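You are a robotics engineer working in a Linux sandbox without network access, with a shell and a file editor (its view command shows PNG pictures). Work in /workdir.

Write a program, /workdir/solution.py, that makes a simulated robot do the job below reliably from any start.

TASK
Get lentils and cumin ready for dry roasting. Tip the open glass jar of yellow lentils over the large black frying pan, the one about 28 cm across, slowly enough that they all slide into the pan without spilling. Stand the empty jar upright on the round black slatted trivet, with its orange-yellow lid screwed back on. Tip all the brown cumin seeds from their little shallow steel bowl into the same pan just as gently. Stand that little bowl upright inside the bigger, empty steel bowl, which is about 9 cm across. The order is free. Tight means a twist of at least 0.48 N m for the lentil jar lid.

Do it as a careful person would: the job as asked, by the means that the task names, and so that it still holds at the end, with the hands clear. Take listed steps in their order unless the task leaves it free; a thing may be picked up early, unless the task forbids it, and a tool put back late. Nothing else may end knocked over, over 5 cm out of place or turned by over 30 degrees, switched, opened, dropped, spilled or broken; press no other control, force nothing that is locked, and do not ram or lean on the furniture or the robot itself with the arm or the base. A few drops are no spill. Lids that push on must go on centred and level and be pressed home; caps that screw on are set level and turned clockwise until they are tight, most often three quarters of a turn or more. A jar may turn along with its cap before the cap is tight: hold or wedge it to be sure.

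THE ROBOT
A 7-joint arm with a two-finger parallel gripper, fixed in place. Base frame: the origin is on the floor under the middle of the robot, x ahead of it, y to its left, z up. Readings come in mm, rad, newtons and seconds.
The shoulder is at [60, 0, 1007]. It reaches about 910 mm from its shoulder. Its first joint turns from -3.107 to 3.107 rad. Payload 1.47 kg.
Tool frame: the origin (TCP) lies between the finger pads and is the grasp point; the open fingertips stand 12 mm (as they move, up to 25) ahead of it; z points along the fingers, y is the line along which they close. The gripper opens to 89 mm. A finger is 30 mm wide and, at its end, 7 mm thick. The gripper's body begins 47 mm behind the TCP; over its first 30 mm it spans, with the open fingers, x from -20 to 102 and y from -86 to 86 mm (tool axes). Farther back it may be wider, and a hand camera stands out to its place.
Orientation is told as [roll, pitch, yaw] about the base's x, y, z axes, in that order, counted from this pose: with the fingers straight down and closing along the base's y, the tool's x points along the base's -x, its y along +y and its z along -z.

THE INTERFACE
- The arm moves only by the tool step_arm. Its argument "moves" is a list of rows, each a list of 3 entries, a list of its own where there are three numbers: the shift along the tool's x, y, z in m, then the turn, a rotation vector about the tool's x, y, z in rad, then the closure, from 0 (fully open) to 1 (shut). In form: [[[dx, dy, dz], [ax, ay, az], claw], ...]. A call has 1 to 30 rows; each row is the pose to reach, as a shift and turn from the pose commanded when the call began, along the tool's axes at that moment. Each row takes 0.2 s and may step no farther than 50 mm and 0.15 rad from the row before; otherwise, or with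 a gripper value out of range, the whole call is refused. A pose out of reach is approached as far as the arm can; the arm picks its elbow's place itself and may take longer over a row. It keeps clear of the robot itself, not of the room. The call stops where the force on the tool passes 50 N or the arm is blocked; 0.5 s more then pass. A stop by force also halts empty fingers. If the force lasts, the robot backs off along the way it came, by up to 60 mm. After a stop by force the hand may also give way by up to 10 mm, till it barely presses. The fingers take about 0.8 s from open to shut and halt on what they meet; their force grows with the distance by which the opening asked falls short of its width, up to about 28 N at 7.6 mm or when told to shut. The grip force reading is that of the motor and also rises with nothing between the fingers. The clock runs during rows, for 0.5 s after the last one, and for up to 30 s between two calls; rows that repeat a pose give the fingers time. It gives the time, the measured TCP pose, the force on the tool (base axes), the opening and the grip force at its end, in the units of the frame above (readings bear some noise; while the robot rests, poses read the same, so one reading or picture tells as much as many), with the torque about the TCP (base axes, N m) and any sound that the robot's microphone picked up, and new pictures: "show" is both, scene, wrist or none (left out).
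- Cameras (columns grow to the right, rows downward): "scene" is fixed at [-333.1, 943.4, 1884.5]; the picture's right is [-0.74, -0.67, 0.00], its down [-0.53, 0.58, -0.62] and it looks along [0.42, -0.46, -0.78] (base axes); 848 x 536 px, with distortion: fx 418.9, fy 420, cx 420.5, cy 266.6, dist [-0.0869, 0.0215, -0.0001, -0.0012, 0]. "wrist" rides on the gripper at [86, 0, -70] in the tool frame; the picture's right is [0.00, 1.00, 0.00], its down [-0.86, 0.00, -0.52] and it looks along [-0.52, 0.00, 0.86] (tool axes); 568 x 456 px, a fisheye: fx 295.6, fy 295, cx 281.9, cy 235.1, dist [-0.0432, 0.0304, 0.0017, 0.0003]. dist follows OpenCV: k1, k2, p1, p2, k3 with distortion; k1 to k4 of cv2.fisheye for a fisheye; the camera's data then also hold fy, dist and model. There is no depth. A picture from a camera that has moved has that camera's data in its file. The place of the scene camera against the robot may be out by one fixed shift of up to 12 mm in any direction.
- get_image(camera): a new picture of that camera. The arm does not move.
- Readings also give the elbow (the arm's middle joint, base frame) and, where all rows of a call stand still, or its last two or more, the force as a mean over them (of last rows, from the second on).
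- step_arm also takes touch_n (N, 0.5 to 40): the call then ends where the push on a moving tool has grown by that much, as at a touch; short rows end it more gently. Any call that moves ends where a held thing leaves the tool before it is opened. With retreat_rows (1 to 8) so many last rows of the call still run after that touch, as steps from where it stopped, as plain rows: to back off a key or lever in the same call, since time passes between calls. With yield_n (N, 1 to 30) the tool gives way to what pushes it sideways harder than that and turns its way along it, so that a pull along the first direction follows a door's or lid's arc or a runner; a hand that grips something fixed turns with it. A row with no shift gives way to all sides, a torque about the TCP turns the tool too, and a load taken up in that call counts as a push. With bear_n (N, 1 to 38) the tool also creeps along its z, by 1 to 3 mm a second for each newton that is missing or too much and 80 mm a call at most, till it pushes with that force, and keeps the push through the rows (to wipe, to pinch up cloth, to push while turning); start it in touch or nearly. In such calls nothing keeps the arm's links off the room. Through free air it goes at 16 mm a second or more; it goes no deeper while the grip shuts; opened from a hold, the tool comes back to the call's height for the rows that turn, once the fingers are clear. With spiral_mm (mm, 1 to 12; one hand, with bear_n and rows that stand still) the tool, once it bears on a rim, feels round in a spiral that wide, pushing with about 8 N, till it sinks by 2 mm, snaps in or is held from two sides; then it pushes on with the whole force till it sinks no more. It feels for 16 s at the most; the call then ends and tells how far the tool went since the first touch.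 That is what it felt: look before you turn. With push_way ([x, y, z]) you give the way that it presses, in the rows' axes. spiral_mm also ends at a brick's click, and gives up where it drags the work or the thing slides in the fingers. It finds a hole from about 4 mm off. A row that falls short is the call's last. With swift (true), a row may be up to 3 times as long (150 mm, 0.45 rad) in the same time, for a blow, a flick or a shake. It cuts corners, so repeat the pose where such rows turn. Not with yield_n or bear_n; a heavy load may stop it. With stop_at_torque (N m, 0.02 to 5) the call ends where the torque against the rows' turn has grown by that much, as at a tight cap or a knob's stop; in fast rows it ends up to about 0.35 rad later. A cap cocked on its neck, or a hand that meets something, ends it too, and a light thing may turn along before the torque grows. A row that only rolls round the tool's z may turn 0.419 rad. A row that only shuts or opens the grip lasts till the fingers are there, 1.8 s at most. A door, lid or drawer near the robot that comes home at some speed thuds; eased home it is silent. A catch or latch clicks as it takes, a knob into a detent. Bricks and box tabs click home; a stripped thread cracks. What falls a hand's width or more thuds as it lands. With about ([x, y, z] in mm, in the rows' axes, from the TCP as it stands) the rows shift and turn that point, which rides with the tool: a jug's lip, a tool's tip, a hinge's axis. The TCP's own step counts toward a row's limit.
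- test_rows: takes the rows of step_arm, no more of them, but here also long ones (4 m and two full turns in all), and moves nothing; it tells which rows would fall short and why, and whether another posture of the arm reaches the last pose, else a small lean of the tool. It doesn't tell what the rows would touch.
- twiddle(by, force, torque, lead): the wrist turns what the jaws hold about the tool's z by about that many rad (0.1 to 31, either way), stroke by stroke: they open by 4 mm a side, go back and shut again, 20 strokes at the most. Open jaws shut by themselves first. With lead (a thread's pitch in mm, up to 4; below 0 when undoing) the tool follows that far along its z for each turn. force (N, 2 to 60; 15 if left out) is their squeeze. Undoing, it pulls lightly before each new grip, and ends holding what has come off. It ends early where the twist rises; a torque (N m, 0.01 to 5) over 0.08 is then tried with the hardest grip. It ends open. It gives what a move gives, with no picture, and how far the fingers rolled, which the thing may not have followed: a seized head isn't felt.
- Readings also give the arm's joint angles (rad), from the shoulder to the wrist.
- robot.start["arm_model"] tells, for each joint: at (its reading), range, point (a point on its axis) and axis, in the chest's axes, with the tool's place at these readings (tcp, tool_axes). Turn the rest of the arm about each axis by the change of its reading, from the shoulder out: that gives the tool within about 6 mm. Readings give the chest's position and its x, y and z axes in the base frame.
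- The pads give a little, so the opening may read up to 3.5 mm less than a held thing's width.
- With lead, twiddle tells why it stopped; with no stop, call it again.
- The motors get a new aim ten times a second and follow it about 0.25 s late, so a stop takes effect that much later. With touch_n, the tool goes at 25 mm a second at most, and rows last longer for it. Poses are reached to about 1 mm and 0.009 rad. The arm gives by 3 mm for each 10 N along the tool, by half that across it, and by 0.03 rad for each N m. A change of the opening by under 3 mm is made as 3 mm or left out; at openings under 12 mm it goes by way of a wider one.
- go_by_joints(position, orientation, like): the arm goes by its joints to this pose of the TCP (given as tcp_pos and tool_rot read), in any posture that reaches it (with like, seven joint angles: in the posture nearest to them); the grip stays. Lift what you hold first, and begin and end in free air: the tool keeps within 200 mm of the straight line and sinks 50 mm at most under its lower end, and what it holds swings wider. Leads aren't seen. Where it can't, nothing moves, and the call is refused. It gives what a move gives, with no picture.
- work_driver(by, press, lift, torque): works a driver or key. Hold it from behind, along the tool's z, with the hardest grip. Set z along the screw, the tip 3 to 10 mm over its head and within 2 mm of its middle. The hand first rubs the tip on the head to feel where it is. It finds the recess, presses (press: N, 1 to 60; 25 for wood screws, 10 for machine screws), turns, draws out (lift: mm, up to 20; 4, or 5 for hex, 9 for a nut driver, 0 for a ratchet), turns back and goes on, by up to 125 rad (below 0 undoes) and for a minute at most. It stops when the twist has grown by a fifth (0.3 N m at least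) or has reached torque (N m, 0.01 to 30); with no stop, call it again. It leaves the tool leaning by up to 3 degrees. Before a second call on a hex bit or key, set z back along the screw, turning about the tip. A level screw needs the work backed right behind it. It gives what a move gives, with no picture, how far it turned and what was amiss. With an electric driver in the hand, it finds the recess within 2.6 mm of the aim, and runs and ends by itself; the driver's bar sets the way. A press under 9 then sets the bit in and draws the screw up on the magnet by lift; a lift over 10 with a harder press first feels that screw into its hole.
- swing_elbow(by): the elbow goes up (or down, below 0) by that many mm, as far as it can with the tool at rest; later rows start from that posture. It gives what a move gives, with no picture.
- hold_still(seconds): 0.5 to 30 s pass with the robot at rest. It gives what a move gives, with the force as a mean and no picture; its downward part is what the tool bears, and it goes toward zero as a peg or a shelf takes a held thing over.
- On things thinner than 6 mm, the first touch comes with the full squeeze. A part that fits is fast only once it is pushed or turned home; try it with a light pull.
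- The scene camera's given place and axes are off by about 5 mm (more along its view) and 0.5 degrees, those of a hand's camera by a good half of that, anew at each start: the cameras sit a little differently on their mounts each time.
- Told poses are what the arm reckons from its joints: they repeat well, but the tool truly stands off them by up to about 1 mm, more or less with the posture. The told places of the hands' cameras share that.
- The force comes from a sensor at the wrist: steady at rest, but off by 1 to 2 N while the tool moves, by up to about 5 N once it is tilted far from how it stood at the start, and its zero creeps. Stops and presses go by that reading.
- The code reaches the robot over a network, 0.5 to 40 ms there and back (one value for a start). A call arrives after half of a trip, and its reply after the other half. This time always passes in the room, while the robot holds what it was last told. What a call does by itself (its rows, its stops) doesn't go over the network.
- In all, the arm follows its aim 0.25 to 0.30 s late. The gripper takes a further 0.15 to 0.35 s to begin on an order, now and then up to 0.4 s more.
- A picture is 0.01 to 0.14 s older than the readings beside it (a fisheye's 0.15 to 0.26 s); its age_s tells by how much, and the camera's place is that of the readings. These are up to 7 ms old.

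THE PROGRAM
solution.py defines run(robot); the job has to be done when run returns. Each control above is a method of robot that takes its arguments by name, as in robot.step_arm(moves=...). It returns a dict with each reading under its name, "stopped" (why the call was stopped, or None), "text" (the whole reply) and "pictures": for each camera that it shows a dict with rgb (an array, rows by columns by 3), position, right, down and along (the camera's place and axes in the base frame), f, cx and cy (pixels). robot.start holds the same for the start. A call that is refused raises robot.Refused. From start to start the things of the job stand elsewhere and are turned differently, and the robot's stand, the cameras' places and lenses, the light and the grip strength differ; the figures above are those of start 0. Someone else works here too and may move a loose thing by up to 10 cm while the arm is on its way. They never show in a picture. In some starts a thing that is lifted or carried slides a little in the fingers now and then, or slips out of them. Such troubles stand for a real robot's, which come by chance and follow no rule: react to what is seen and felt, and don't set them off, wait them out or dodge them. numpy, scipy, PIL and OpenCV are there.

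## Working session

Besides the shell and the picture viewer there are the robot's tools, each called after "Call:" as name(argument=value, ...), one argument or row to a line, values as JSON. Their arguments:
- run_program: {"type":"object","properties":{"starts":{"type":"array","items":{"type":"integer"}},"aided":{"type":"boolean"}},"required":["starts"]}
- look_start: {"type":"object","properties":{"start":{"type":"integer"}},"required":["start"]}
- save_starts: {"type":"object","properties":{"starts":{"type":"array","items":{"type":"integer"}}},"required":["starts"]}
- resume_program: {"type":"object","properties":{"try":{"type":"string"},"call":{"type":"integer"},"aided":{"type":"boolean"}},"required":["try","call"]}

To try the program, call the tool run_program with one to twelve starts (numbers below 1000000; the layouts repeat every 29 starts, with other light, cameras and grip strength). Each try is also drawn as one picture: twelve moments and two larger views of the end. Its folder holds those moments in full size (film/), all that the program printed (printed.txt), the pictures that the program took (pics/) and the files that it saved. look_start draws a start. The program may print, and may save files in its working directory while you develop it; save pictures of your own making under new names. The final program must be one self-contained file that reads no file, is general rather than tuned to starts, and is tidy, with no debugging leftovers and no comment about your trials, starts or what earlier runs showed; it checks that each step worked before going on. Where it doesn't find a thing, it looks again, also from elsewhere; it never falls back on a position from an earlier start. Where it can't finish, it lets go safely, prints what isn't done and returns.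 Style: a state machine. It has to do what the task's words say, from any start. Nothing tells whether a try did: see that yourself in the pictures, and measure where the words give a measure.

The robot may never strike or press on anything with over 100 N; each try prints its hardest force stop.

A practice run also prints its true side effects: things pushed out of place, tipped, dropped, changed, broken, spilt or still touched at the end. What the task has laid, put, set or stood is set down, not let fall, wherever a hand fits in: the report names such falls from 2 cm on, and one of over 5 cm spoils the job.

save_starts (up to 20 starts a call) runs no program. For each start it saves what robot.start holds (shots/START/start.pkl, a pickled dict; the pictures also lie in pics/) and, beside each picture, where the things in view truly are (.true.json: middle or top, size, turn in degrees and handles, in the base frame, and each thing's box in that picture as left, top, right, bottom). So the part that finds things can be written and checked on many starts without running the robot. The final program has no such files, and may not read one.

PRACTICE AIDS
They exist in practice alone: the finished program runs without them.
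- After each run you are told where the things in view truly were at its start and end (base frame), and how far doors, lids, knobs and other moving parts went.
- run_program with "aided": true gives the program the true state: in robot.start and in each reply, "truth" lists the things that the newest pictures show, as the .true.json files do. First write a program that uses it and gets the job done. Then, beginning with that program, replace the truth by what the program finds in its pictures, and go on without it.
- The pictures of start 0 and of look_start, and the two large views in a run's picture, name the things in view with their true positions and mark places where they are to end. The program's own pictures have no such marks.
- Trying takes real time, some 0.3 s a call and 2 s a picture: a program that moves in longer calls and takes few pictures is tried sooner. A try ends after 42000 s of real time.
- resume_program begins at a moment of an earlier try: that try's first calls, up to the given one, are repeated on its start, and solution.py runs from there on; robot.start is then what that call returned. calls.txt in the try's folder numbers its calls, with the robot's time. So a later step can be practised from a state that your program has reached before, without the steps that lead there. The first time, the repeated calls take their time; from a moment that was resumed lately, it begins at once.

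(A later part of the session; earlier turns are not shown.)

Call:
run_program(
  starts=[59,80,84,204,206,202,64,77,96,107,120,125],
  aided=true,
)

```text
start 59: the program ran to its end; ended at 512 s after 277 calls; force stops 0; side effects: none; picture: runs/056_start59/film.png
truly, at the start (base frame, mm): lentil jar middle [405.0, -38.0, 976.0], turned -168.0 degrees; frying pan middle [500.0, 588.0, 958.0], turned 90.0 degrees; trivet middle [507.0, -329.0, 924.0], turned 40.0 degrees; cumin bowl middle [512.0, -30.0, 926.0], turned -145.0 degrees; steel serving bowl middle [457.0, 210.0, 935.0], turned 105.0 degrees; lentil jar lid middle [470.0, 100.0, 922.0], turned -90.0 degrees
truly, at the end (base frame, mm): lentil jar middle [507.0, -330.0, 994.0], turned 116.0 degrees; frying pan middle [500.0, 588.0, 958.0], turned 90.0 degrees; trivet middle [507.0, -329.0, 924.0], turned 40.0 degrees; cumin bowl middle [454.0, 210.0, 930.0], turned -99.0 degrees; steel serving bowl middle [456.0, 212.0, 935.0], turned 105.0 degrees; lentil jar lid middle [507.0, -330.0, 1052.0], turned -156.0 degrees; salt cup middle [736.0, -162.0, 937.0], turned -90.0 degrees; garam masala cup middle [718.0, -101.0, 937.0], turned -90.0 degrees
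truly, parts that move: top right drawer unit pan drawer slides from 0 (shut) to 475 (open) mm: 0 at the start, 0 to 0 on the way, 0 at the end; front right knob turns from 0 (shut) to 180 (open) degrees: 0 at the start, 0 to 0 on the way, 0 at the end; front right coil turns from 0 (shut) to 100 (open) degrees: -0 at the start, -0 to -0 on the way, -0 at the end; back right knob turns from 0 (shut) to 180 (open) degrees: 0 at the start, 0 to 0 on the way, 0 at the end; back left knob turns from 0 (shut) to 180 (open) degrees: 0 at the start, 0 to 0 on the way, 0 at the end
The lid took 0.62 N m.
nest_bowl: the little bowl was moved
The job is done.

start 80: the program ran to its end; ended at 450 s after 235 calls; force stops 0; side effects: none; picture: runs/056_start80/film.png
truly, at the start (base frame, mm): lentil jar middle [446.0, 245.0, 976.0], turned 133.0 degrees; frying pan middle [9.0, 699.0, 958.0], turned 135.0 degrees; trivet middle [722.0, 16.0, 924.0], turned 87.0 degrees; cumin bowl middle [339.0, 479.0, 926.0], turned -137.0 degrees; steel serving bowl middle [211.0, 381.0, 935.0], turned 46.0 degrees; lentil jar lid middle [332.0, 332.0, 922.0], turned -45.0 degrees; dried chilli middle [359.0, 597.0, 922.0], turned -31.0 degrees; quarter teaspoon middle [482.0, 523.0, 916.0], turned -113.0 degrees
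truly, at the end (base frame, mm): lentil jar middle [721.0, 16.0, 994.0], turned 48.0 degrees; frying pan middle [9.0, 699.0, 958.0], turned 135.0 degrees; trivet middle [722.0, 16.0, 924.0], turned 87.0 degrees; cumin bowl middle [210.0, 380.0, 930.0], turned -133.0 degrees; steel serving bowl middle [212.0, 381.0, 935.0], turned 47.0 degrees; lentil jar lid middle [721.0, 16.0, 1052.0], turned -105.0 degrees; salt cup middle [706.0, 336.0, 937.0], turned -45.0 degrees
truly, parts that move: top right drawer unit pan drawer slides from 0 (shut) to 475 (open) mm: 0 at the start, 0 to 0 on the way, 0 at the end; front right knob turns from 0 (shut) to 180 (open) degrees: 0 at the start, 0 to 0 on the way, 0 at the end; front right coil turns from 0 (shut) to 100 (open) degrees: -0 at the start, -0 to -0 on the way, -0 at the end; back right knob turns from 0 (shut) to 180 (open) degrees: 0 at the start, 0 to 0 on the way, 0 at the end; back left knob turns from 0 (shut) to 180 (open) degrees: 0 at the start, 0 to 0 on the way, 0 at the end
The lid took 0.62 N m.
nest_bowl: the fingers missed the little bowl
The job is done.

start 84: the program ran to its end; ended at 477 s after 251 calls; force stops 0; side effects: none; picture: runs/056_start84/film.png
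truly, at the start (base frame, mm): lentil jar middle [404.0, 390.0, 976.0], turned -109.0 degrees; frying pan middle [-62.0, 769.0, 958.0], turned 135.0 degrees; trivet middle [629.0, 64.0, 924.0], turned -28.0 degrees; cumin bowl middle [311.0, 499.0, 926.0], turned 53.0 degrees; steel serving bowl middle [102.0, 488.0, 935.0], turned 96.0 degrees; lentil jar lid middle [261.0, 403.0, 922.0], turned -45.0 degrees
truly, at the end (base frame, mm): lentil jar middle [629.0, 65.0, 994.0], turned 145.0 degrees; frying pan middle [-62.0, 769.0, 958.0], turned 135.0 degrees; trivet middle [629.0, 64.0, 924.0], turned -28.0 degrees; cumin bowl middle [101.0, 488.0, 930.0], turned 70.0 degrees; steel serving bowl middle [103.0, 488.0, 935.0], turned 96.0 degrees; lentil jar lid middle [629.0, 65.0, 1052.0], turned 156.0 degrees
truly, parts that move: top right drawer unit pan drawer slides from 0 (shut) to 475 (open) mm: 0 at the start, 0 to 0 on the way, 0 at the end; front right knob turns from 0 (shut) to 180 (open) degrees: 0 at the start, 0 to 0 on the way, 0 at the end; front right coil turns from 0 (shut) to 100 (open) degrees: -0 at the start, -0 to -0 on the way, -0 at the end; back right knob turns from 0 (shut) to 180 (open) degrees: 0 at the start, 0 to 0 on the way, 0 at the end; back left knob turns from 0 (shut) to 180 (open) degrees: 0 at the start, 0 to 0 on the way, 0 at the end
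empty_jar: the arm did not get there: stopped in row 8: the held thing left the tool; the commanded pose is now the measured one
The lid took 0.62 N m.
The job is done.

start 204: the program ran to its end; ended at 466 s after 235 calls; force stops 0; side effects: none; picture: runs/056_start204/film.png
truly, at the start (base frame, mm): lentil jar middle [405.0, -38.0, 976.0], turned -168.0 degrees; frying pan middle [500.0, 588.0, 958.0], turned 90.0 degrees; trivet middle [507.0, -329.0, 924.0], turned 40.0 degrees; cumin bowl middle [512.0, -30.0, 926.0], turned -145.0 degrees; steel serving bowl middle [457.0, 210.0, 935.0], turned 105.0 degrees; lentil jar lid middle [470.0, 100.0, 922.0], turned -90.0 degrees; dried chilli middle [676.0, 268.0, 922.0], turned -76.0 degrees
truly, at the end (base frame, mm): lentil jar middle [509.0, -330.0, 994.0], turned 101.0 degrees; frying pan middle [500.0, 588.0, 958.0], turned 90.0 degrees; trivet middle [507.0, -329.0, 924.0], turned 40.0 degrees; cumin bowl middle [457.0, 213.0, 930.0], turned -120.0 degrees; steel serving bowl middle [457.0, 210.0, 935.0], turned 105.0 degrees; lentil jar lid middle [509.0, -330.0, 1052.0], turned -154.0 degrees; salt cup middle [736.0, -162.0, 937.0], turned -90.0 degrees; garam masala cup middle [718.0, -101.0, 937.0], turned -90.0 degrees
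truly, parts that move: top right drawer unit pan drawer slides from 0 (shut) to 475 (open) mm: 0 at the start, 0 to 0 on the way, 0 at the end; front right knob turns from 0 (shut) to 180 (open) degrees: 0 at the start, 0 to 0 on the way, 0 at the end; front right coil turns from 0 (shut) to 100 (open) degrees: -0 at the start, -0 to -0 on the way, -0 at the end; back right knob turns from 0 (shut) to 180 (open) degrees: 0 at the start, 0 to 0 on the way, 0 at the end; back left knob turns from 0 (shut) to 180 (open) degrees: 0 at the start, 0 to 0 on the way, 0 at the end
The lid took 0.62 N m.
empty_bowl: the arm did not get there: stopped in row 29: the held thing left the tool; the commanded pose is now the measured one
The job is done.

start 206: the program ran to its end; ended at 442 s after 226 calls; force stops 0; side effects: none; picture: runs/056_start206/film.png
truly, at the start (base frame, mm): lentil jar middle [377.0, 359.0, 976.0], turned -60.0 degrees; frying pan middle [-62.0, 698.0, 958.0], turned 135.0 degrees; trivet middle [597.0, 99.0, 924.0], turned -107.0 degrees; cumin bowl middle [228.0, 534.0, 926.0], turned 49.0 degrees; steel serving bowl middle [120.0, 419.0, 935.0], turned 73.0 degrees; lentil jar lid middle [261.0, 332.0, 922.0], turned -45.0 degrees; dried chilli middle [288.0, 597.0, 922.0], turned -31.0 degrees
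truly, at the end (base frame, mm): lentil jar middle [598.0, 98.0, 994.0], turned -177.0 degrees; frying pan middle [-62.0, 698.0, 958.0], turned 135.0 degrees; trivet middle [597.0, 99.0, 924.0], turned -107.0 degrees; cumin bowl middle [119.0, 417.0, 930.0], turned 69.0 degrees; steel serving bowl middle [121.0, 419.0, 935.0], turned 73.0 degrees; lentil jar lid middle [598.0, 98.0, 1052.0], turned 172.0 degrees; salt cup middle [635.0, 336.0, 937.0], turned -45.0 degrees; garam masala cup middle [579.0, 366.0, 937.0], turned -45.0 degrees; turmeric cup middle [689.0, 370.0, 937.0], turned -45.0 degrees; spare spice cup middle [633.0, 400.0, 937.0], turned -45.0 degrees; round spice box middle [633.0, 400.0, 943.0], turned -45.0 degrees; ground coriander cup middle [576.0, 430.0, 937.0], turned -45.0 degrees
truly, parts that move: top right drawer unit pan drawer slides from 0 (shut) to 475 (open) mm: 0 at the start, 0 to 0 on the way, 0 at the end; front right knob turns from 0 (shut) to 180 (open) degrees: 0 at the start, 0 to 0 on the way, 0 at the end; front right coil turns from 0 (shut) to 100 (open) degrees: -0 at the start, -0 to -0 on the way, -0 at the end; back right knob turns from 0 (shut) to 180 (open) degrees: 0 at the start, 0 to 0 on the way, 0 at the end; back left knob turns from 0 (shut) to 180 (open) degrees: 0 at the start, 0 to 0 on the way, 0 at the end
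The lid took 0.56 N m.
The job is done.

start 202: the program ran to its end; ended at 492 s after 261 calls; force stops 0; side effects: none; picture: runs/056_start202/film.png
truly, at the start (base frame, mm): lentil jar middle [320.0, 230.0, 976.0], turned -44.0 degrees; frying pan middle [-62.0, 698.0, 958.0], turned 135.0 degrees; trivet middle [587.0, 44.0, 924.0], turned 150.0 degrees; cumin bowl middle [286.0, 468.0, 926.0], turned -140.0 degrees; steel serving bowl middle [189.0, 408.0, 935.0], turned -64.0 degrees; lentil jar lid middle [261.0, 332.0, 922.0], turned -45.0 degrees; garam masala cup middle [579.0, 366.0, 937.0], turned -45.0 degrees; ground coriander cup middle [576.0, 430.0, 937.0], turned -45.0 degrees; measuring teaspoon middle [453.0, 494.0, 917.0], turned -107.0 degrees; salt cup middle [635.0, 336.0, 937.0], turned -45.0 degrees; quarter teaspoon middle [411.0, 523.0, 916.0], turned -113.0 degrees; spare spice cup middle [633.0, 400.0, 937.0], turned -45.0 degrees; round spice box middle [633.0, 400.0, 943.0], turned -45.0 degrees; peppercorns cup middle [630.0, 464.0, 937.0], turned -45.0 degrees; turmeric cup middle [689.0, 370.0, 937.0], turned -45.0 degrees
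truly, at the end (base frame, mm): lentil jar middle [587.0, 45.0, 994.0], turned -133.0 degrees; frying pan middle [-62.0, 698.0, 958.0], turned 135.0 degrees; trivet middle [587.0, 44.0, 924.0], turned 150.0 degrees; cumin bowl middle [186.0, 411.0, 930.0], turned -125.0 degrees; steel serving bowl middle [188.0, 408.0, 935.0], turned -64.0 degrees; lentil jar lid middle [587.0, 45.0, 1052.0], turned -111.0 degrees; salt cup middle [635.0, 336.0, 937.0], turned -45.0 degrees; garam masala cup middle [579.0, 366.0, 937.0], turned -45.0 degrees
truly, parts that move: top right drawer unit pan drawer slides from 0 (shut) to 475 (open) mm: 0 at the start, 0 to 0 on the way, 0 at the end; front right knob turns from 0 (shut) to 180 (open) degrees: 0 at the start, 0 to 0 on the way, 0 at the end; front right coil turns from 0 (shut) to 100 (open) degrees: -0 at the start, -0 to -0 on the way, -0 at the end; back right knob turns from 0 (shut) to 180 (open) degrees: 0 at the start, 0 to 0 on the way, 0 at the end; back left knob turns from 0 (shut) to 180 (open) degrees: 0 at the start, 0 to 0 on the way, 0 at the end
The lid took 0.62 N m.
The job is done.

start 64: the program ran to its end; ended at 469 s after 249 calls; force stops 0; side effects: none; picture: runs/056_start64/film.png
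truly, at the start (base frame, mm): lentil jar middle [402.0, 274.0, 976.0], turned 153.0 degrees; frying pan middle [8.0, 769.0, 958.0], turned 135.0 degrees; trivet middle [677.0, 84.0, 924.0], turned 172.0 degrees; cumin bowl middle [398.0, 526.0, 926.0], turned -81.0 degrees; steel serving bowl middle [210.0, 504.0, 935.0], turned 94.0 degrees; lentil jar lid middle [332.0, 403.0, 922.0], turned -45.0 degrees
truly, at the end (base frame, mm): lentil jar middle [678.0, 84.0, 994.0], turned 53.0 degrees; frying pan middle [8.0, 769.0, 958.0], turned 135.0 degrees; trivet middle [677.0, 84.0, 924.0], turned 172.0 degrees; cumin bowl middle [209.0, 507.0, 930.0], turned -58.0 degrees; steel serving bowl middle [210.0, 504.0, 935.0], turned 94.0 degrees; lentil jar lid middle [678.0, 84.0, 1052.0], turned -133.0 degrees; salt cup middle [706.0, 407.0, 937.0], turned -45.0 degrees
truly, parts that move: front right knob turns from 0 (shut) to 180 (open) degrees: 0 at the start, 0 to 0 on the way, 0 at the end; front right coil turns from 0 (shut) to 100 (open) degrees: -0 at the start, -0 to -0 on the way, -0 at the end; back right knob turns from 0 (shut) to 180 (open) degrees: 0 at the start, 0 to 0 on the way, 0 at the end; back left knob turns from 0 (shut) to 180 (open) degrees: 0 at the start, 0 to 0 on the way, 0 at the end
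The lid took 0.59 N m.
The job is done.

start 77: the program ran to its end; ended at 490 s after 262 calls; force stops 0; side effects: none; picture: runs/056_start77/film.png
truly, at the start (base frame, mm): lentil jar middle [398.0, -69.0, 976.0], turned -175.0 degrees; frying pan middle [450.0, 538.0, 958.0], turned 90.0 degrees; trivet middle [458.0, -403.0, 924.0], turned -103.0 degrees; cumin bowl middle [552.0, 86.0, 926.0], turned 53.0 degrees; steel serving bowl middle [432.0, 240.0, 935.0], turned 99.0 degrees; lentil jar lid middle [420.0, 50.0, 922.0], turned -90.0 degrees
truly, at the end (base frame, mm): lentil jar middle [458.0, -403.0, 994.0], turned 97.0 degrees; frying pan middle [450.0, 538.0, 958.0], turned 90.0 degrees; trivet middle [458.0, -403.0, 924.0], turned -103.0 degrees; cumin bowl middle [430.0, 243.0, 930.0], turned 78.0 degrees; steel serving bowl middle [432.0, 240.0, 935.0], turned 99.0 degrees; lentil jar lid middle [458.0, -403.0, 1052.0], turned 179.0 degrees; salt cup middle [686.0, -212.0, 937.0], turned -90.0 degrees; garam masala cup middle [668.0, -151.0, 937.0], turned -90.0 degrees
truly, parts that move: top right drawer unit pan drawer slides from 0 (shut) to 475 (open) mm: 0 at the start, 0 to 0 on the way, 0 at the end; front right knob turns from 0 (shut) to 180 (open) degrees: 0 at the start, 0 to 0 on the way, 0 at the end; front right coil turns from 0 (shut) to 100 (open) degrees: -0 at the start, -0 to -0 on the way, -0 at the end; back right knob turns from 0 (shut) to 180 (open) degrees: 0 at the start, 0 to 0 on the way, 0 at the end; back left knob turns from 0 (shut) to 180 (open) degrees: 0 at the start, 0 to 0 on the way, 0 at the end
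empty_jar: the arm did not get there: out of reach
The lid took 0.62 N m.
The job is done.

start 96: the program ran to its end; ended at 459 s after 238 calls; force stops 0; side effects: none; picture: runs/056_start96/film.png
truly, at the start (base frame, mm): lentil jar middle [484.0, 343.0, 976.0], turned -59.0 degrees; frying pan middle [8.0, 769.0, 958.0], turned 135.0 degrees; trivet middle [596.0, 190.0, 924.0], turned -174.0 degrees; cumin bowl middle [263.0, 615.0, 926.0], turned 145.0 degrees; steel serving bowl middle [191.0, 531.0, 935.0], turned 116.0 degrees; lentil jar lid middle [332.0, 403.0, 922.0], turned -45.0 degrees
truly, at the end (base frame, mm): lentil jar middle [596.0, 192.0, 994.0], turned -140.0 degrees; frying pan middle [8.0, 769.0, 958.0], turned 135.0 degrees; trivet middle [596.0, 190.0, 924.0], turned -174.0 degrees; cumin bowl middle [192.0, 534.0, 930.0], turned 160.0 degrees; steel serving bowl middle [192.0, 531.0, 935.0], turned 116.0 degrees; lentil jar lid middle [596.0, 192.0, 1052.0], turned -40.0 degrees; garam masala cup middle [649.0, 436.0, 937.0], turned -45.0 degrees; salt cup middle [706.0, 407.0, 937.0], turned -45.0 degrees; spare spice cup middle [703.0, 471.0, 937.0], turned -45.0 degrees; round spice box middle [703.0, 471.0, 943.0], turned -45.0 degrees; ground coriander cup middle [647.0, 500.0, 937.0], turned -45.0 degrees; turmeric cup middle [760.0, 441.0, 937.0], turned -45.0 degrees
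truly, parts that move: top right drawer unit pan drawer slides from 0 (shut) to 475 (open) mm: 0 at the start, 0 to 0 on the way, 0 at the end; front right knob turns from 0 (shut) to 180 (open) degrees: 0 at the start, 0 to 0 on the way, 0 at the end; front right coil turns from 0 (shut) to 100 (open) degrees: -0 at the start, -0 to -0 on the way, -0 at the end; back right knob turns from 0 (shut) to 180 (open) degrees: 0 at the start, 0 to 0 on the way, 0 at the end; back left knob turns from 0 (shut) to 180 (open) degrees: 0 at the start, 0 to 0 on the way, 0 at the end
The lid took 0.53 N m.
The job is done.

start 107: the program ran to its end; ended at 457 s after 239 calls; force stops 0; side effects: none; picture: runs/056_start107/film.png
truly, at the start (base frame, mm): lentil jar middle [479.0, 399.0, 976.0], turned -55.0 degrees; frying pan middle [8.0, 769.0, 958.0], turned 135.0 degrees; trivet middle [617.0, 162.0, 924.0], turned -100.0 degrees; cumin bowl middle [341.0, 538.0, 926.0], turned 157.0 degrees; steel serving bowl middle [213.0, 499.0, 935.0], turned -5.0 degrees; lentil jar lid middle [332.0, 403.0, 922.0], turned -45.0 degrees
truly, at the end (base frame, mm): lentil jar middle [617.0, 163.0, 994.0], turned -133.0 degrees; frying pan middle [8.0, 769.0, 958.0], turned 135.0 degrees; trivet middle [617.0, 162.0, 924.0], turned -100.0 degrees; cumin bowl middle [212.0, 501.0, 930.0], turned 168.0 degrees; steel serving bowl middle [212.0, 499.0, 935.0], turned -5.0 degrees; lentil jar lid middle [617.0, 163.0, 1052.0], turned -95.0 degrees; salt cup middle [706.0, 407.0, 937.0], turned -45.0 degrees; garam masala cup middle [649.0, 436.0, 937.0], turned -45.0 degrees
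truly, parts that move: top right drawer unit pan drawer slides from 0 (shut) to 475 (open) mm: 0 at the start, 0 to 0 on the way, 0 at the end; front right knob turns from 0 (shut) to 180 (open) degrees: 0 at the start, 0 to 0 on the way, 0 at the end; front right coil turns from 0 (shut) to 100 (open) degrees: -0 at the start, -0 to -0 on the way, -0 at the end; back right knob turns from 0 (shut) to 180 (open) degrees: 0 at the start, 0 to 0 on the way, 0 at the end; back left knob turns from 0 (shut) to 180 (open) degrees: 0 at the start, 0 to 0 on the way, 0 at the end
The lid took 0.62 N m.
The job is done.

start 120: the program ran to its end; ended at 461 s after 239 calls; force stops 0; side effects: none; picture: runs/056_start120/film.png
truly, at the start (base frame, mm): lentil jar middle [412.0, 263.0, 976.0], turned -49.0 degrees; frying pan middle [-27.0, 734.0, 958.0], turned 135.0 degrees; trivet middle [570.0, 164.0, 924.0], turned -125.0 degrees; cumin bowl middle [350.0, 453.0, 926.0], turned -154.0 degrees; steel serving bowl middle [175.0, 437.0, 935.0], turned 74.0 degrees; lentil jar lid middle [297.0, 368.0, 922.0], turned -45.0 degrees; dried chilli middle [324.0, 632.0, 922.0], turned -31.0 degrees; quarter teaspoon middle [446.0, 558.0, 916.0], turned -113.0 degrees; chilli plate middle [336.0, 668.0, 923.0], turned -45.0 degrees; dried chilli middle [367.0, 662.0, 922.0], turned 73.0 degrees; measuring teaspoon middle [489.0, 529.0, 917.0], turned -107.0 degrees; dried chilli middle [314.0, 699.0, 922.0], turned 35.0 degrees; dried chilli middle [335.0, 681.0, 923.0], turned -149.0 degrees
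truly, at the end (base frame, mm): lentil jar middle [570.0, 164.0, 994.0], turned -119.0 degrees; frying pan middle [-27.0, 734.0, 958.0], turned 135.0 degrees; trivet middle [570.0, 164.0, 924.0], turned -125.0 degrees; cumin bowl middle [175.0, 438.0, 930.0], turned -137.0 degrees; steel serving bowl middle [175.0, 437.0, 935.0], turned 74.0 degrees; lentil jar lid middle [570.0, 164.0, 1052.0], turned -93.0 degrees; garam masala cup middle [614.0, 401.0, 937.0], turned -45.0 degrees; salt cup middle [671.0, 371.0, 937.0], turned -45.0 degrees; spare spice cup middle [668.0, 435.0, 937.0], turned -45.0 degrees; round spice box middle [668.0, 435.0, 943.0], turned -45.0 degrees; ground coriander cup middle [611.0, 465.0, 937.0], turned -45.0 degrees; turmeric cup middle [725.0, 405.0, 937.0], turned -45.0 degrees
truly, parts that move: top right drawer unit pan drawer slides from 0 (shut) to 475 (open) mm: 0 at the start, 0 to 0 on the way, 0 at the end; front right knob turns from 0 (shut) to 180 (open) degrees: 0 at the start, 0 to 0 on the way, 0 at the end; front right coil turns from 0 (shut) to 100 (open) degrees: -0 at the start, -0 to -0 on the way, -0 at the end; back right knob turns from 0 (shut) to 180 (open) degrees: 0 at the start, 0 to 0 on the way, 0 at the end; back left knob turns from 0 (shut) to 180 (open) degrees: 0 at the start, 0 to 0 on the way, 0 at the end
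The lid took 0.62 N m.
The job is done.

start 125: the program ran to its end; ended at 470 s after 248 calls; force stops 0; side effects: none; picture: runs/056_start125/film.png
truly, at the start (base frame, mm): lentil jar middle [484.0, 343.0, 976.0], turned -59.0 degrees; frying pan middle [8.0, 769.0, 958.0], turned 135.0 degrees; trivet middle [596.0, 190.0, 924.0], turned -174.0 degrees; cumin bowl middle [263.0, 615.0, 926.0], turned 145.0 degrees; steel serving bowl middle [191.0, 531.0, 935.0], turned 116.0 degrees; lentil jar lid middle [332.0, 403.0, 922.0], turned -45.0 degrees; garam masala cup middle [649.0, 436.0, 937.0], turned -45.0 degrees; measuring teaspoon middle [524.0, 565.0, 917.0], turned -107.0 degrees; quarter teaspoon middle [482.0, 594.0, 916.0], turned -113.0 degrees
truly, at the end (base frame, mm): lentil jar middle [597.0, 190.0, 994.0], turned -134.0 degrees; frying pan middle [8.0, 769.0, 958.0], turned 135.0 degrees; trivet middle [596.0, 190.0, 924.0], turned -174.0 degrees; cumin bowl middle [191.0, 529.0, 930.0], turned 149.0 degrees; steel serving bowl middle [194.0, 530.0, 935.0], turned 116.0 degrees; lentil jar lid middle [597.0, 190.0, 1052.0], turned -34.0 degrees; garam masala cup middle [649.0, 436.0, 937.0], turned -45.0 degrees; salt cup middle [706.0, 407.0, 937.0], turned -45.0 degrees; spare spice cup middle [703.0, 471.0, 937.0], turned -45.0 degrees; round spice box middle [703.0, 471.0, 943.0], turned -45.0 degrees; ground coriander cup middle [647.0, 500.0, 937.0], turned -45.0 degrees; turmeric cup middle [760.0, 441.0, 937.0], turned -45.0 degrees
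truly, parts that move: top right drawer unit pan drawer slides from 0 (shut) to 475 (open) mm: 0 at the start, 0 to 0 on the way, 0 at the end; front right knob turns from 0 (shut) to 180 (open) degrees: 0 at the start, 0 to 0 on the way, 0 at the end; front right coil turns from 0 (shut) to 100 (open) degrees: -0 at the start, -0 to -0 on the way, -0 at the end; back right knob turns from 0 (shut) to 180 (open) degrees: 0 at the start, 0 to 0 on the way, 0 at the end; back left knob turns from 0 (shut) to 180 (open) degrees: 0 at the start, 0 to 0 on the way, 0 at the end
The lid took 0.62 N m.
The job is done.
```

```bash
cd /workdir && cat dev/fin.py; python dev/fin.py 056; grep -n "STOP\|recover" runs/056_start77/trace.txt | head -40
```

```text
# fin.py PREFIX : sheet of the last look at the steel bowl / pan for each start of a run
import sys,glob; sys.path.insert(0,'/workdir/dev')
from lk import *
ims=[]
for d in sorted(glob.glob(f'/workdir/runs/{sys.argv[1]}_start*/looks.pkl')):
    run=d.split('/')[-2]; L=looks(run)
    l=([l for l in L if l['tag'].startswith('nest_bowl/stands_on/inspect')] or L)[-1]
    im=cv2.imdecode(l['pic']['png'],1)[:290].copy(); cv2.putText(im,run,(200,280),0,0.7,(255,0,0),2); ims.append(im)
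sheet(ims,'a.png',3,0.9)
40:39 74s recover/put_back/carry/lift_to/go [427.6, -69.9, 1037.4] F[-2.7, -7.5, 28.9] T0.04 g70.8 q[-0.0, -0.7, -0.1, 2.5, -0.1, 0.9, 0.1]   | jar [421, -70, 982] y-175 t20
41:40 76s recover/nudge [427.7, -69.8, 1037.4] F[-2.6, -7.4, 29.0] T0.03 g71.1 q[-0.0, -0.7, -0.1, 2.5, -0.1, 0.9, 0.1]   | 
42:41 77s recover/touch_down/nudge [427.7, -69.8, 1037.4] F[-2.6, -7.3, 28.9] T0.04 g71.1 q[-0.0, -0.7, -0.1, 2.5, -0.1, 0.9, 0.1]   | 
43:42 78s recover/touch_down/nudge [428.7, -70.5, 1040.8] F[-0.3, -2.0, 5.7] T0.01 g67.5 q[-0.0, -0.7, -0.1, 2.5, -0.1, 0.9, 0.1] STOP:stopped in row 3: the force on the tool changed by as much as was aske  | jar [423, -70, 982] y-174 t21
44:43 80s recover/touch_down/nudge [429.2, -70.5, 1043.7] F[-1.3, -1.3, 10.1] T-0.02 g64.5 q[-0.0, -0.7, -0.1, 2.5, -0.1, 0.9, 0.1]   | 
45:44 82s recover/set_gap/nudge [429.0, -71.0, 1047.0] F[-0.4, -0.4, 0.4] T0.01 g88.8 q[-0.0, -0.7, -0.1, 2.5, -0.1, 0.9, 0.1]   | jar [400, -69, 977] y-175 t1
46:45 84s recover/rise [428.2, -69.7, 1079.3] F[-0.1, -0.4, 0.1] T0.01 g88.8 q[-0.0, -0.6, -0.1, 2.4, -0.1, 1.1, 0.1]   | 
47:46 85s recover/rise [428.8, -69.6, 1090.4] F[0.1, -0.6, -0.1] T0.02 g88.8 q[-0.0, -0.6, -0.1, 2.4, -0.1, 1.1, 0.1]   | 
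48:47 85s recover/set_gap/nudge [428.6, -69.7, 1089.9] F[0.1, -0.4, 0.1] T0.01 g88.8 q[-0.0, -0.6, -0.1, 2.4, -0.1, 1.1, 0.1]   | 
64:63 108s empty_jar/shift/stand_at/lower/touch_down/nudge [517.7, -49.9, 1012.0] F[-0.4, -0.7, -2.3] T0.02 g75.6 q[0.0, -0.3, -0.1, 2.3, -0.1, 0.8, 0.1] STOP:stopped in row 10: the force on the tool changed by as much as was ask  | jar [521, -50, 977] y-170 t0
95:94 184s empty_jar/empty/stand_at/lower/touch_down/nudge [516.7, -49.7, 991.1] F[0.0, -1.4, -0.4] T0.2 g75.3 q[0.3, -0.1, -0.4, 2.9, 0.0, -1.0, -0.0] STOP:stopped in row 12: the force on the tool changed by as much as was ask  | jar [520, -50, 977] y-170 t0
124:123 230s cap_jar/seat_lid/touch_down/nudge [518.3, -49.2, 1050.4] F[-0.5, 0.1, 0.8] T0.0 g68.1 q[-0.0, -0.1, -0.1, 1.9, -0.0, 1.3, 0.0] STOP:stopped in row 9: the force on the tool changed by as much as was aske  | lid [519, -49, 1037] y170 t0
145:144 282s tighten_lid/press_and_twist/touch_down/nudge [520.2, -50.2, 995.4] F[-0.5, 0.1, 0.1] T-0.01 g88.8 q[0.5, -0.1, -0.6, 2.0, -0.0, 1.2, -2.1] STOP:stopped in row 8: the force on the tool changed by as much as was aske  | 
155:154 305s tighten_lid/press_and_twist/nudge [520.6, -49.7, 995.2] F[-1.1, 1.1, 3.2] T-0.01 g88.5 q[0.5, -0.0, -0.6, 2.0, -0.0, 1.2, -1.9] STOP:stopped in row 19: the torque grew by the amount asked; the commanded   | jar [520, -51, 977] y136 t0; lid [520, -51, 1034] y-141 t0
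185:184 350s stand_jar/stand_on/lower/touch_down/nudge [455.7, -400.7, 1030.8] F[-0.4, 0.0, -1.9] T0.02 g76.8 q[-0.1, 0.0, -0.7, 1.9, 0.0, 0.8, -0.0] STOP:stopped in row 10: the force on the tool changed by as much as was ask  | jar [458, -403, 995] y96 t0; lid [458, -403, 1052] y179 t0
219:218 428s empty_bowl/empty/stand_at/lower/touch_down/nudge [531.8, 93.2, 942.2] F[-0.5, -1.3, 0.3] T0.12 g59.7 q[0.2, -0.1, -0.0, 2.8, 0.0, -0.5, -0.0] STOP:stopped in row 12: the force on the tool changed by as much as was ask  | cumin [539, 95, 927] y56 t4
246:245 469s nest_bowl/stand_on/lower/touch_down/nudge [442.8, 224.1, 967.9] F[-0.4, 0.2, -0.1] T0.0 g7.2 q[0.3, -0.1, 0.2, 2.1, 0.0, 1.1, -0.1] STOP:stopped in row 23: the force on the tool changed by as much as was ask  | cumin [430, 245, 933] y77 t8
248:247 472s nest_bowl/stand_on/lower/touch_down/nudge [442.4, 224.4, 967.1] F[-0.1, -0.1, -0.2] T0.0 g7.5 q[0.3, -0.1, 0.2, 2.1, 0.0, 1.1, -0.1] STOP:stopped in row 3: the force on the tool changed by as much as was aske  | cumin [429, 246, 933] y77 t6
250:249 474s nest_bowl/stand_on/lower/touch_down/nudge [442.7, 224.5, 965.0] F[-0.3, -0.1, 0.0] T-0.01 g7.5 q[0.3, -0.1, 0.2, 2.1, 0.0, 1.1, -0.1] STOP:stopped in row 3: the force on the tool changed by as much as was aske  | cumin [429, 246, 932] y77 t4
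```

View /workdir/view/a.png

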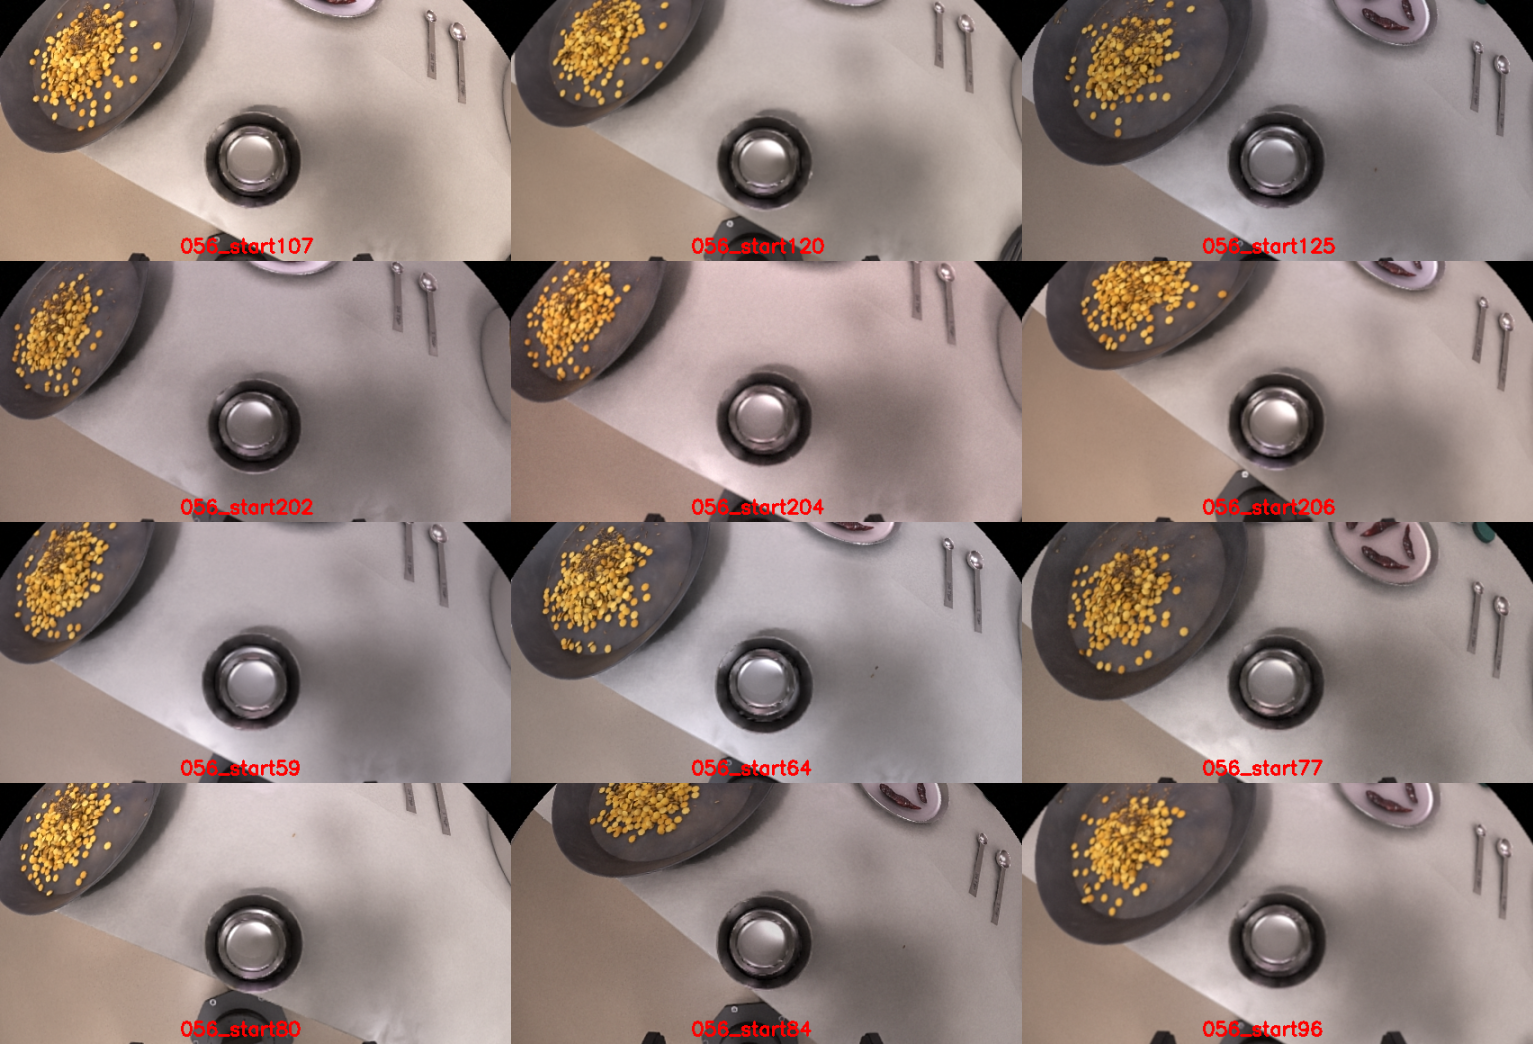

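```bash
cd /workdir && sed -n 28,62p runs/056_start77/trace.txt | cut -c1-260
```

```text
27 58s survey/search/inspect/look_down_on/travel/go [385.1, 209.4, 1090.5] F[-0.2, -0.7, 0.0] T0.01 g88.8 q[0.4, -0.6, 0.1, 2.3, 0.1, 1.0, -0.1]   | 
28 look survey/search/inspect/look_down_on/look 
29 61s empty_jar/find/inspect/look_down_on/travel/go [341.2, -57.5, 1091.2] F[-0.2, -0.7, 0.1] T0.01 g88.8 q[-0.0, -1.0, -0.1, 2.5, -0.1, 1.2, 0.1]   | 
30 look empty_jar/find/inspect/look_down_on/look 
31 63s empty_jar/shift/take/travel/go [384.9, -65.9, 1089.6] F[0.4, -0.5, 0.2] T0.01 g88.8 q[-0.0, -0.8, -0.1, 2.5, -0.1, 1.1, 0.1]   | 
32 look empty_jar/shift/take/still_at/look 
33 63s empty_jar/shift/take/set_gap/nudge [384.7, -65.9, 1089.6] F[-0.1, -0.3, 0.1] T0.02 g88.8 q[-0.0, -0.8, -0.1, 2.5, -0.1, 1.1, 0.1]   | 
34 67s empty_jar/shift/take/go [394.0, -67.8, 1011.7] F[0.0, -0.5, 0.2] T0.02 g88.8 q[-0.0, -0.8, -0.1, 2.7, -0.1, 0.9, 0.1]   | 
35 69s empty_jar/shift/take/set_gap/nudge [393.9, -68.0, 1011.9] F[-0.1, -0.7, 0.3] T0.0 g75.6 q[-0.0, -0.8, -0.1, 2.7, -0.1, 0.9, 0.1]   | 
36 70s empty_jar/shift/take/nudge [393.9, -68.0, 1011.9] F[-0.1, -0.8, 0.3] T0.02 g75.6 q[-0.0, -0.8, -0.1, 2.7, -0.1, 0.9, 0.1]   | 
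37 72s empty_jar/shift/stand_at/carry/lift_to/go [394.6, -67.6, 1028.8] F[0.2, 1.3, 2.4] T0.03 g72.0 q[-0.0, -0.8, -0.1, 2.6, -0.1, 0.9, 0.1]   | 
38 73s empty_jar/shift/stand_at/carry/go [425.8, -68.7, 1037.3] F[-2.5, -5.5, 16.6] T0.02 g71.1 q[-0.0, -0.7, -0.1, 2.5, -0.1, 0.9, 0.1]   | jar [419, -69, 982] y-176 t18
39 74s recover/put_back/carry/lift_to/go [427.6, -69.9, 1037.4] F[-2.7, -7.5, 28.9] T0.04 g70.8 q[-0.0, -0.7, -0.1, 2.5, -0.1, 0.9, 0.1]   | jar [421, -70, 982] y-175 t20
40 76s recover/nudge [427.7, -69.8, 1037.4] F[-2.6, -7.4, 29.0] T0.03 g71.1 q[-0.0, -0.7, -0.1, 2.5, -0.1, 0.9, 0.1]   | 
41 77s recover/touch_down/nudge [427.7, -69.8, 1037.4] F[-2.6, -7.3, 28.9] T0.04 g71.1 q[-0.0, -0.7, -0.1, 2.5, -0.1, 0.9, 0.1]   | 
42 78s recover/touch_down/nudge [428.7, -70.5, 1040.8] F[-0.3, -2.0, 5.7] T0.01 g67.5 q[-0.0, -0.7, -0.1, 2.5, -0.1, 0.9, 0.1] STOP:stopped in row 3: the force on the tool changed by as much as was aske  | jar [423, -70, 982] y-174 t21
43 80s recover/touch_down/nudge [429.2, -70.5, 1043.7] F[-1.3, -1.3, 10.1] T-0.02 g64.5 q[-0.0, -0.7, -0.1, 2.5, -0.1, 0.9, 0.1]   | 
44 82s recover/set_gap/nudge [429.0, -71.0, 1047.0] F[-0.4, -0.4, 0.4] T0.01 g88.8 q[-0.0, -0.7, -0.1, 2.5, -0.1, 0.9, 0.1]   | jar [400, -69, 977] y-175 t1
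45 84s recover/rise [428.2, -69.7, 1079.3] F[-0.1, -0.4, 0.1] T0.01 g88.8 q[-0.0, -0.6, -0.1, 2.4, -0.1, 1.1, 0.1]   | 
46 85s recover/rise [428.8, -69.6, 1090.4] F[0.1, -0.6, -0.1] T0.02 g88.8 q[-0.0, -0.6, -0.1, 2.4, -0.1, 1.1, 0.1]   | 
47 85s recover/set_gap/nudge [428.6, -69.7, 1089.9] F[0.1, -0.4, 0.1] T0.01 g88.8 q[-0.0, -0.6, -0.1, 2.4, -0.1, 1.1, 0.1]   | 
48 87s empty_jar/find/inspect/look_down_on/travel/go [341.7, -57.4, 1089.7] F[-0.6, -0.2, -0.1] T0.01 g88.8 q[-0.0, -1.0, -0.1, 2.5, -0.1, 1.2, 0.1]   | 
49 look empty_jar/find/inspect/look_down_on/look 
50 88s empty_jar/shift/take/travel/go [386.0, -65.4, 1090.0] F[0.4, -0.6, -0.1] T0.02 g88.8 q[-0.0, -0.8, -0.1, 2.5, -0.1, 1.1, 0.1]   | 
51 look empty_jar/shift/take/still_at/look 
52 89s empty_jar/shift/take/set_gap/nudge [385.9, -65.4, 1090.0] F[0.0, -0.5, -0.1] T0.02 g88.8 q[-0.0, -0.8, -0.1, 2.5, -0.1, 1.1, 0.1]   | 
53 93s empty_jar/shift/take/go [395.2, -68.3, 1011.7] F[0.1, -0.7, 0.0] T0.03 g88.8 q[-0.0, -0.8, -0.1, 2.7, -0.1, 0.9, 0.1]   | 
54 95s empty_jar/shift/take/set_gap/nudge [395.4, -68.1, 1011.9] F[0.1, -0.6, 0.1] T0.0 g75.6 q[-0.0, -0.8, -0.1, 2.7, -0.1, 0.9, 0.1]   | 
55 96s empty_jar/shift/take/nudge [395.4, -68.1, 1011.9] F[0.2, -0.8, 0.1] T0.01 g75.6 q[-0.0, -0.8, -0.1, 2.7, -0.1, 0.9, 0.1]   | 
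56 98s empty_jar/shift/stand_at/carry/lift_to/go [395.1, -67.6, 1027.6] F[-0.1, -0.5, -3.7] T0.01 g75.6 q[-0.0, -0.8, -0.1, 2.6, -0.1, 0.9, 0.1]   | jar [399, -68, 992] y-175 t1
57 99s empty_jar/shift/stand_at/carry/go [426.2, -66.1, 1026.2] F[0.2, -0.4, -3.7] T0.01 g75.6 q[-0.0, -0.6, -0.1, 2.5, -0.1, 0.9, 0.1]   | jar [430, -67, 991] y-174 t0
58 100s empty_jar/shift/stand_at/carry/go [455.5, -60.9, 1026.6] F[0.1, -0.4, -3.8] T0.02 g75.6 q[-0.0, -0.5, -0.1, 2.5, -0.1, 0.9, 0.1]   | jar [459, -62, 991] y-173 t0
59 102s empty_jar/shift/stand_at/carry/go [487.3, -57.0, 1027.3] F[0.0, -0.3, -3.6] T0.01 g75.6 q[0.0, -0.4, -0.1, 2.4, -0.1, 0.8, 0.1]   | jar [491, -58, 992] y-171 t0
60 103s empty_jar/shift/stand_at/carry/go [516.3, -49.5, 1027.2] F[0.1, -0.4, -3.6] T0.02 g75.6 q[0.0, -0.3, -0.1, 2.3, -0.1, 0.8, 0.0]   | jar [520, -50, 992] y-170 t0
61 104s empty_jar/shift/stand_at/lower/go [517.5, -49.4, 1027.1] F[-0.2, -0.5, -3.7] T0.02 g75.6 q[0.0, -0.3, -0.1, 2.3, -0.1, 0.8, 0.1]   | 
```

```bash
cd /workdir && grep -n -B8 -A12 "held thing" runs/056_start84/trace.txt | cut -c1-260; echo; grep -n -B8 -A12 "held thing" runs/056_start204/trace.txt | cut -c1-260
```

```text
33-32 64s empty_jar/empty/take/travel/unfold [382.4, 367.8, 1140.2] F[0.1, -1.8, -1.5] T0.2 g88.7 q[0.7, -0.5, 0.0, 2.7, -0.3, -0.3, 0.2]   | 
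34-33 66s empty_jar/empty/take/travel/go [383.8, 367.8, 1090.0] F[0.2, -2.1, -1.3] T0.24 g88.7 q[0.6, -0.4, 0.1, 2.8, -0.2, -0.5, 0.2]   | 
35-34 67s empty_jar/empty/take/travel/go [383.3, 368.0, 1075.2] F[0.4, -2.1, -1.4] T0.25 g88.7 q[0.6, -0.3, 0.2, 2.8, -0.1, -0.6, 0.1]   | 
36-35 look empty_jar/empty/take/still_at/look 
37-36 68s empty_jar/empty/take/set_gap/nudge [383.3, 368.1, 1075.6] F[0.4, -2.0, -1.4] T0.25 g88.7 q[0.6, -0.3, 0.2, 2.8, -0.1, -0.6, 0.1]   | 
38-37 72s empty_jar/empty/take/go [400.7, 388.2, 992.0] F[0.3, -1.9, -1.4] T0.23 g88.7 q[0.6, 0.1, 0.3, 2.7, 0.0, -0.9, -0.0]   | 
39-38 74s empty_jar/empty/take/set_gap/nudge [401.2, 387.5, 991.8] F[0.8, -3.0, 0.3] T0.22 g76.8 q[0.6, 0.1, 0.3, 2.7, 0.0, -0.9, -0.0]   | 
40-39 75s empty_jar/empty/take/nudge [401.2, 387.5, 991.8] F[1.6, -3.9, 1.9] T0.23 g76.8 q[0.6, 0.1, 0.3, 2.7, 0.0, -0.9, -0.0]   | 
41:40 77s empty_jar/empty/pour/carry/lift_to/go [400.8, 388.2, 1044.0] F[-0.7, -1.6, -0.5] T0.21 g61.5 q[0.6, -0.1, 0.3, 2.7, -0.1, -0.7, 0.1] STOP:stopped in row 8: the held thing left the tool; the commanded pose is   | 
42-41 79s recover/nudge [400.5, 388.3, 1043.9] F[-0.1, -1.5, -1.5] T0.21 g61.5 q[0.6, -0.1, 0.3, 2.7, -0.1, -0.7, 0.1]   | jar [402, 391, 977] y-109 t0
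43-42 80s recover/touch_down/nudge [400.5, 388.3, 1043.9] F[-0.1, -1.6, -1.5] T0.22 g61.5 q[0.6, -0.1, 0.3, 2.7, -0.1, -0.7, 0.1]   | 
44-43 81s recover/touch_down/nudge [400.3, 388.3, 1043.9] F[0.1, -1.6, -0.9] T0.23 g61.5 q[0.6, -0.1, 0.3, 2.7, -0.0, -0.7, 0.1] STOP:stopped in row 3: the force on the tool changed by as much as was aske  | 
45-44 82s recover/touch_down/nudge [400.3, 388.4, 1043.8] F[-0.3, -1.6, 0.7] T0.22 g61.5 q[0.6, -0.1, 0.3, 2.7, -0.0, -0.7, 0.1]   | 
46-45 84s recover/set_gap/nudge [401.0, 387.6, 1042.5] F[-0.0, -1.7, -0.4] T0.22 g88.4 q[0.6, -0.1, 0.3, 2.7, -0.1, -0.7, 0.1]   | 
47-46 85s recover/rise [400.7, 387.9, 1089.9] F[0.0, -2.0, -1.4] T0.22 g88.4 q[0.6, -0.3, 0.2, 2.7, -0.2, -0.6, 0.2]   | 
48-47 86s recover/set_gap/nudge [400.7, 387.9, 1090.3] F[0.0, -2.1, -1.2] T0.22 g88.4 q[0.6, -0.3, 0.2, 2.7, -0.2, -0.6, 0.2]   | 
49-48 87s empty_jar/find/inspect/look_down_on/travel/rise [401.3, 387.8, 1140.1] F[0.3, -2.0, -1.3] T0.23 g88.4 q[0.7, -0.4, 0.1, 2.6, -0.2, -0.4, 0.2]   | 
50-49 90s empty_jar/find/inspect/look_down_on/travel/unfold [364.9, 348.1, 1140.3] F[0.1, -0.5, 0.3] T0.05 g88.4 q[0.8, -0.3, 0.0, 2.0, 0.0, 1.1, -0.0]   | 
51-50 91s empty_jar/find/inspect/look_down_on/travel/go [365.7, 347.2, 1089.6] F[0.1, -0.4, -0.3] T0.04 g88.4 q[0.8, -0.3, 0.0, 2.1, 0.0, 1.0, -0.0]   | 
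52-51 look empty_jar/find/inspect/look_down_on/look 
53-52 92s empty_jar/empty/take/travel/rise [365.7, 347.3, 1139.7] F[0.1, -0.6, 0.1] T0.03 g88.4 q[0.8, -0.3, 0.0, 2.0, 0.0, 1.1, -0.0]   | 

186-185 look empty_bowl/empty/pour/look 
187-186 370s empty_bowl/empty/pour/go [501.9, 494.3, 1064.7] F[0.0, 0.5, -1.0] T-0.03 g60.9 q[0.6, 0.3, 0.3, 2.2, 0.0, -0.8, -0.5]   | cumin [514, 504, 1054] y-80 t34
188-187 375s empty_bowl/empty/pour/go [501.4, 492.8, 1055.6] F[0.5, 0.0, -0.1] T0.06 g60.9 q[0.7, 0.4, 0.2, 2.2, 0.0, -0.9, -1.0]   | cumin [517, 501, 1048] y-77 t58
189-188 381s empty_bowl/empty/pour/go [501.9, 493.5, 1055.1] F[0.4, 0.0, -0.3] T0.05 g60.9 q[0.9, 0.4, -0.0, 2.2, -0.0, -0.9, -1.7]   | cumin [519, 501, 1054] y-95 t92
190-189 388s empty_bowl/empty/pour/go [500.7, 493.0, 1055.5] F[0.5, 0.0, 0.1] T0.05 g60.9 q[1.0, 0.4, -0.2, 2.2, -0.1, -0.9, -2.4]   | cumin [516, 503, 1060] y-157 t124
191-190 391s empty_bowl/empty/pour/go [501.7, 493.1, 1054.6] F[0.3, 0.1, -0.1] T0.01 g60.9 q[1.0, 0.4, -0.3, 2.2, -0.1, -0.9, -2.5]   | cumin [516, 504, 1060] y-164 t128
192-191 397s empty_bowl/empty/pour/go [501.3, 494.0, 1079.6] F[0.4, 0.1, -0.1] T0.05 g60.9 q[0.5, 0.2, 0.4, 2.1, 0.2, -0.4, -0.2]   | cumin [509, 503, 1065] y-89 t16
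193-192 399s empty_bowl/empty/stand_at/carry/lift_to/go [501.3, 493.3, 1013.4] F[0.5, 0.1, 0.0] T0.05 g60.9 q[0.5, 0.3, 0.4, 2.2, 0.2, -0.6, -0.2]   | cumin [509, 503, 999] y-90 t16
194:193 406s empty_bowl/empty/stand_at/carry/go [523.7, 49.7, 1009.9] F[0.2, 0.5, 0.1] T-0.07 g0.0 q[0.0, -0.3, 0.0, 2.9, -0.1, -0.4, 0.1] STOP:stopped in row 29: the held thing left the tool; the commanded pose is  | cumin [559, 68, 926] y-137 t0
195-194 408s recover/nudge [523.8, 49.8, 1010.0] F[0.1, 0.4, 0.1] T-0.05 g0.0 q[0.0, -0.3, 0.0, 2.9, -0.1, -0.4, 0.1]   | 
196-195 409s recover/set_gap/nudge [523.8, 49.8, 1010.0] F[0.1, 0.4, 0.0] T-0.06 g73.5 q[0.0, -0.3, 0.0, 2.9, -0.1, -0.4, 0.1]   | 
197-196 411s recover/rise [524.0, 50.1, 1090.5] F[0.1, 0.2, -0.1] T-0.04 g73.5 q[0.1, -0.6, -0.0, 2.7, -0.1, -0.1, 0.1]   | 
198-197 413s recover/set_gap/nudge [523.6, 50.1, 1089.4] F[0.1, 0.3, -0.1] T-0.05 g88.8 q[0.1, -0.6, -0.0, 2.7, -0.1, -0.1, 0.1]   | 
199-198 414s empty_bowl/find/inspect/look_down_on/travel/rise [524.0, 50.1, 1140.0] F[0.0, 0.2, -0.1] T-0.04 g88.8 q[0.1, -0.6, -0.0, 2.6, -0.1, 0.1, 0.1]   | 
200-199 416s empty_bowl/find/inspect/look_down_on/travel/unfold [455.3, -26.2, 1139.9] F[0.3, 0.2, 0.3] T-0.01 g88.8 q[-0.1, -0.5, -0.0, 2.2, -0.0, 1.2, 0.0]   | 
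201-200 417s empty_bowl/find/inspect/look_down_on/travel/go [454.7, -26.9, 1090.3] F[0.3, 0.2, 0.2] T-0.02 g88.8 q[-0.1, -0.6, -0.0, 2.3, -0.0, 1.0, 0.0]   | 
202-201 look empty_bowl/find/inspect/look_down_on/look 
203-202 419s empty_bowl/find/inspect/look_down_on/travel/go [504.1, 62.3, 1089.8] F[0.5, 0.3, 0.3] T-0.01 g88.8 q[0.0, -0.4, 0.1, 2.2, 0.0, 1.0, -0.0]   | 
204-203 look empty_bowl/find/inspect/look_down_on/look 
205-204 421s nest_bowl/stands_on/inspect/look_down_on/travel/go [406.3, 183.3, 1093.5] F[0.0, 0.3, 0.3] T0.0 g88.8 q[0.2, -0.6, 0.2, 2.3, 0.1, 1.1, -0.1]   | 
206-205 look nest_bowl/stands_on/inspect/look_down_on/look 
```

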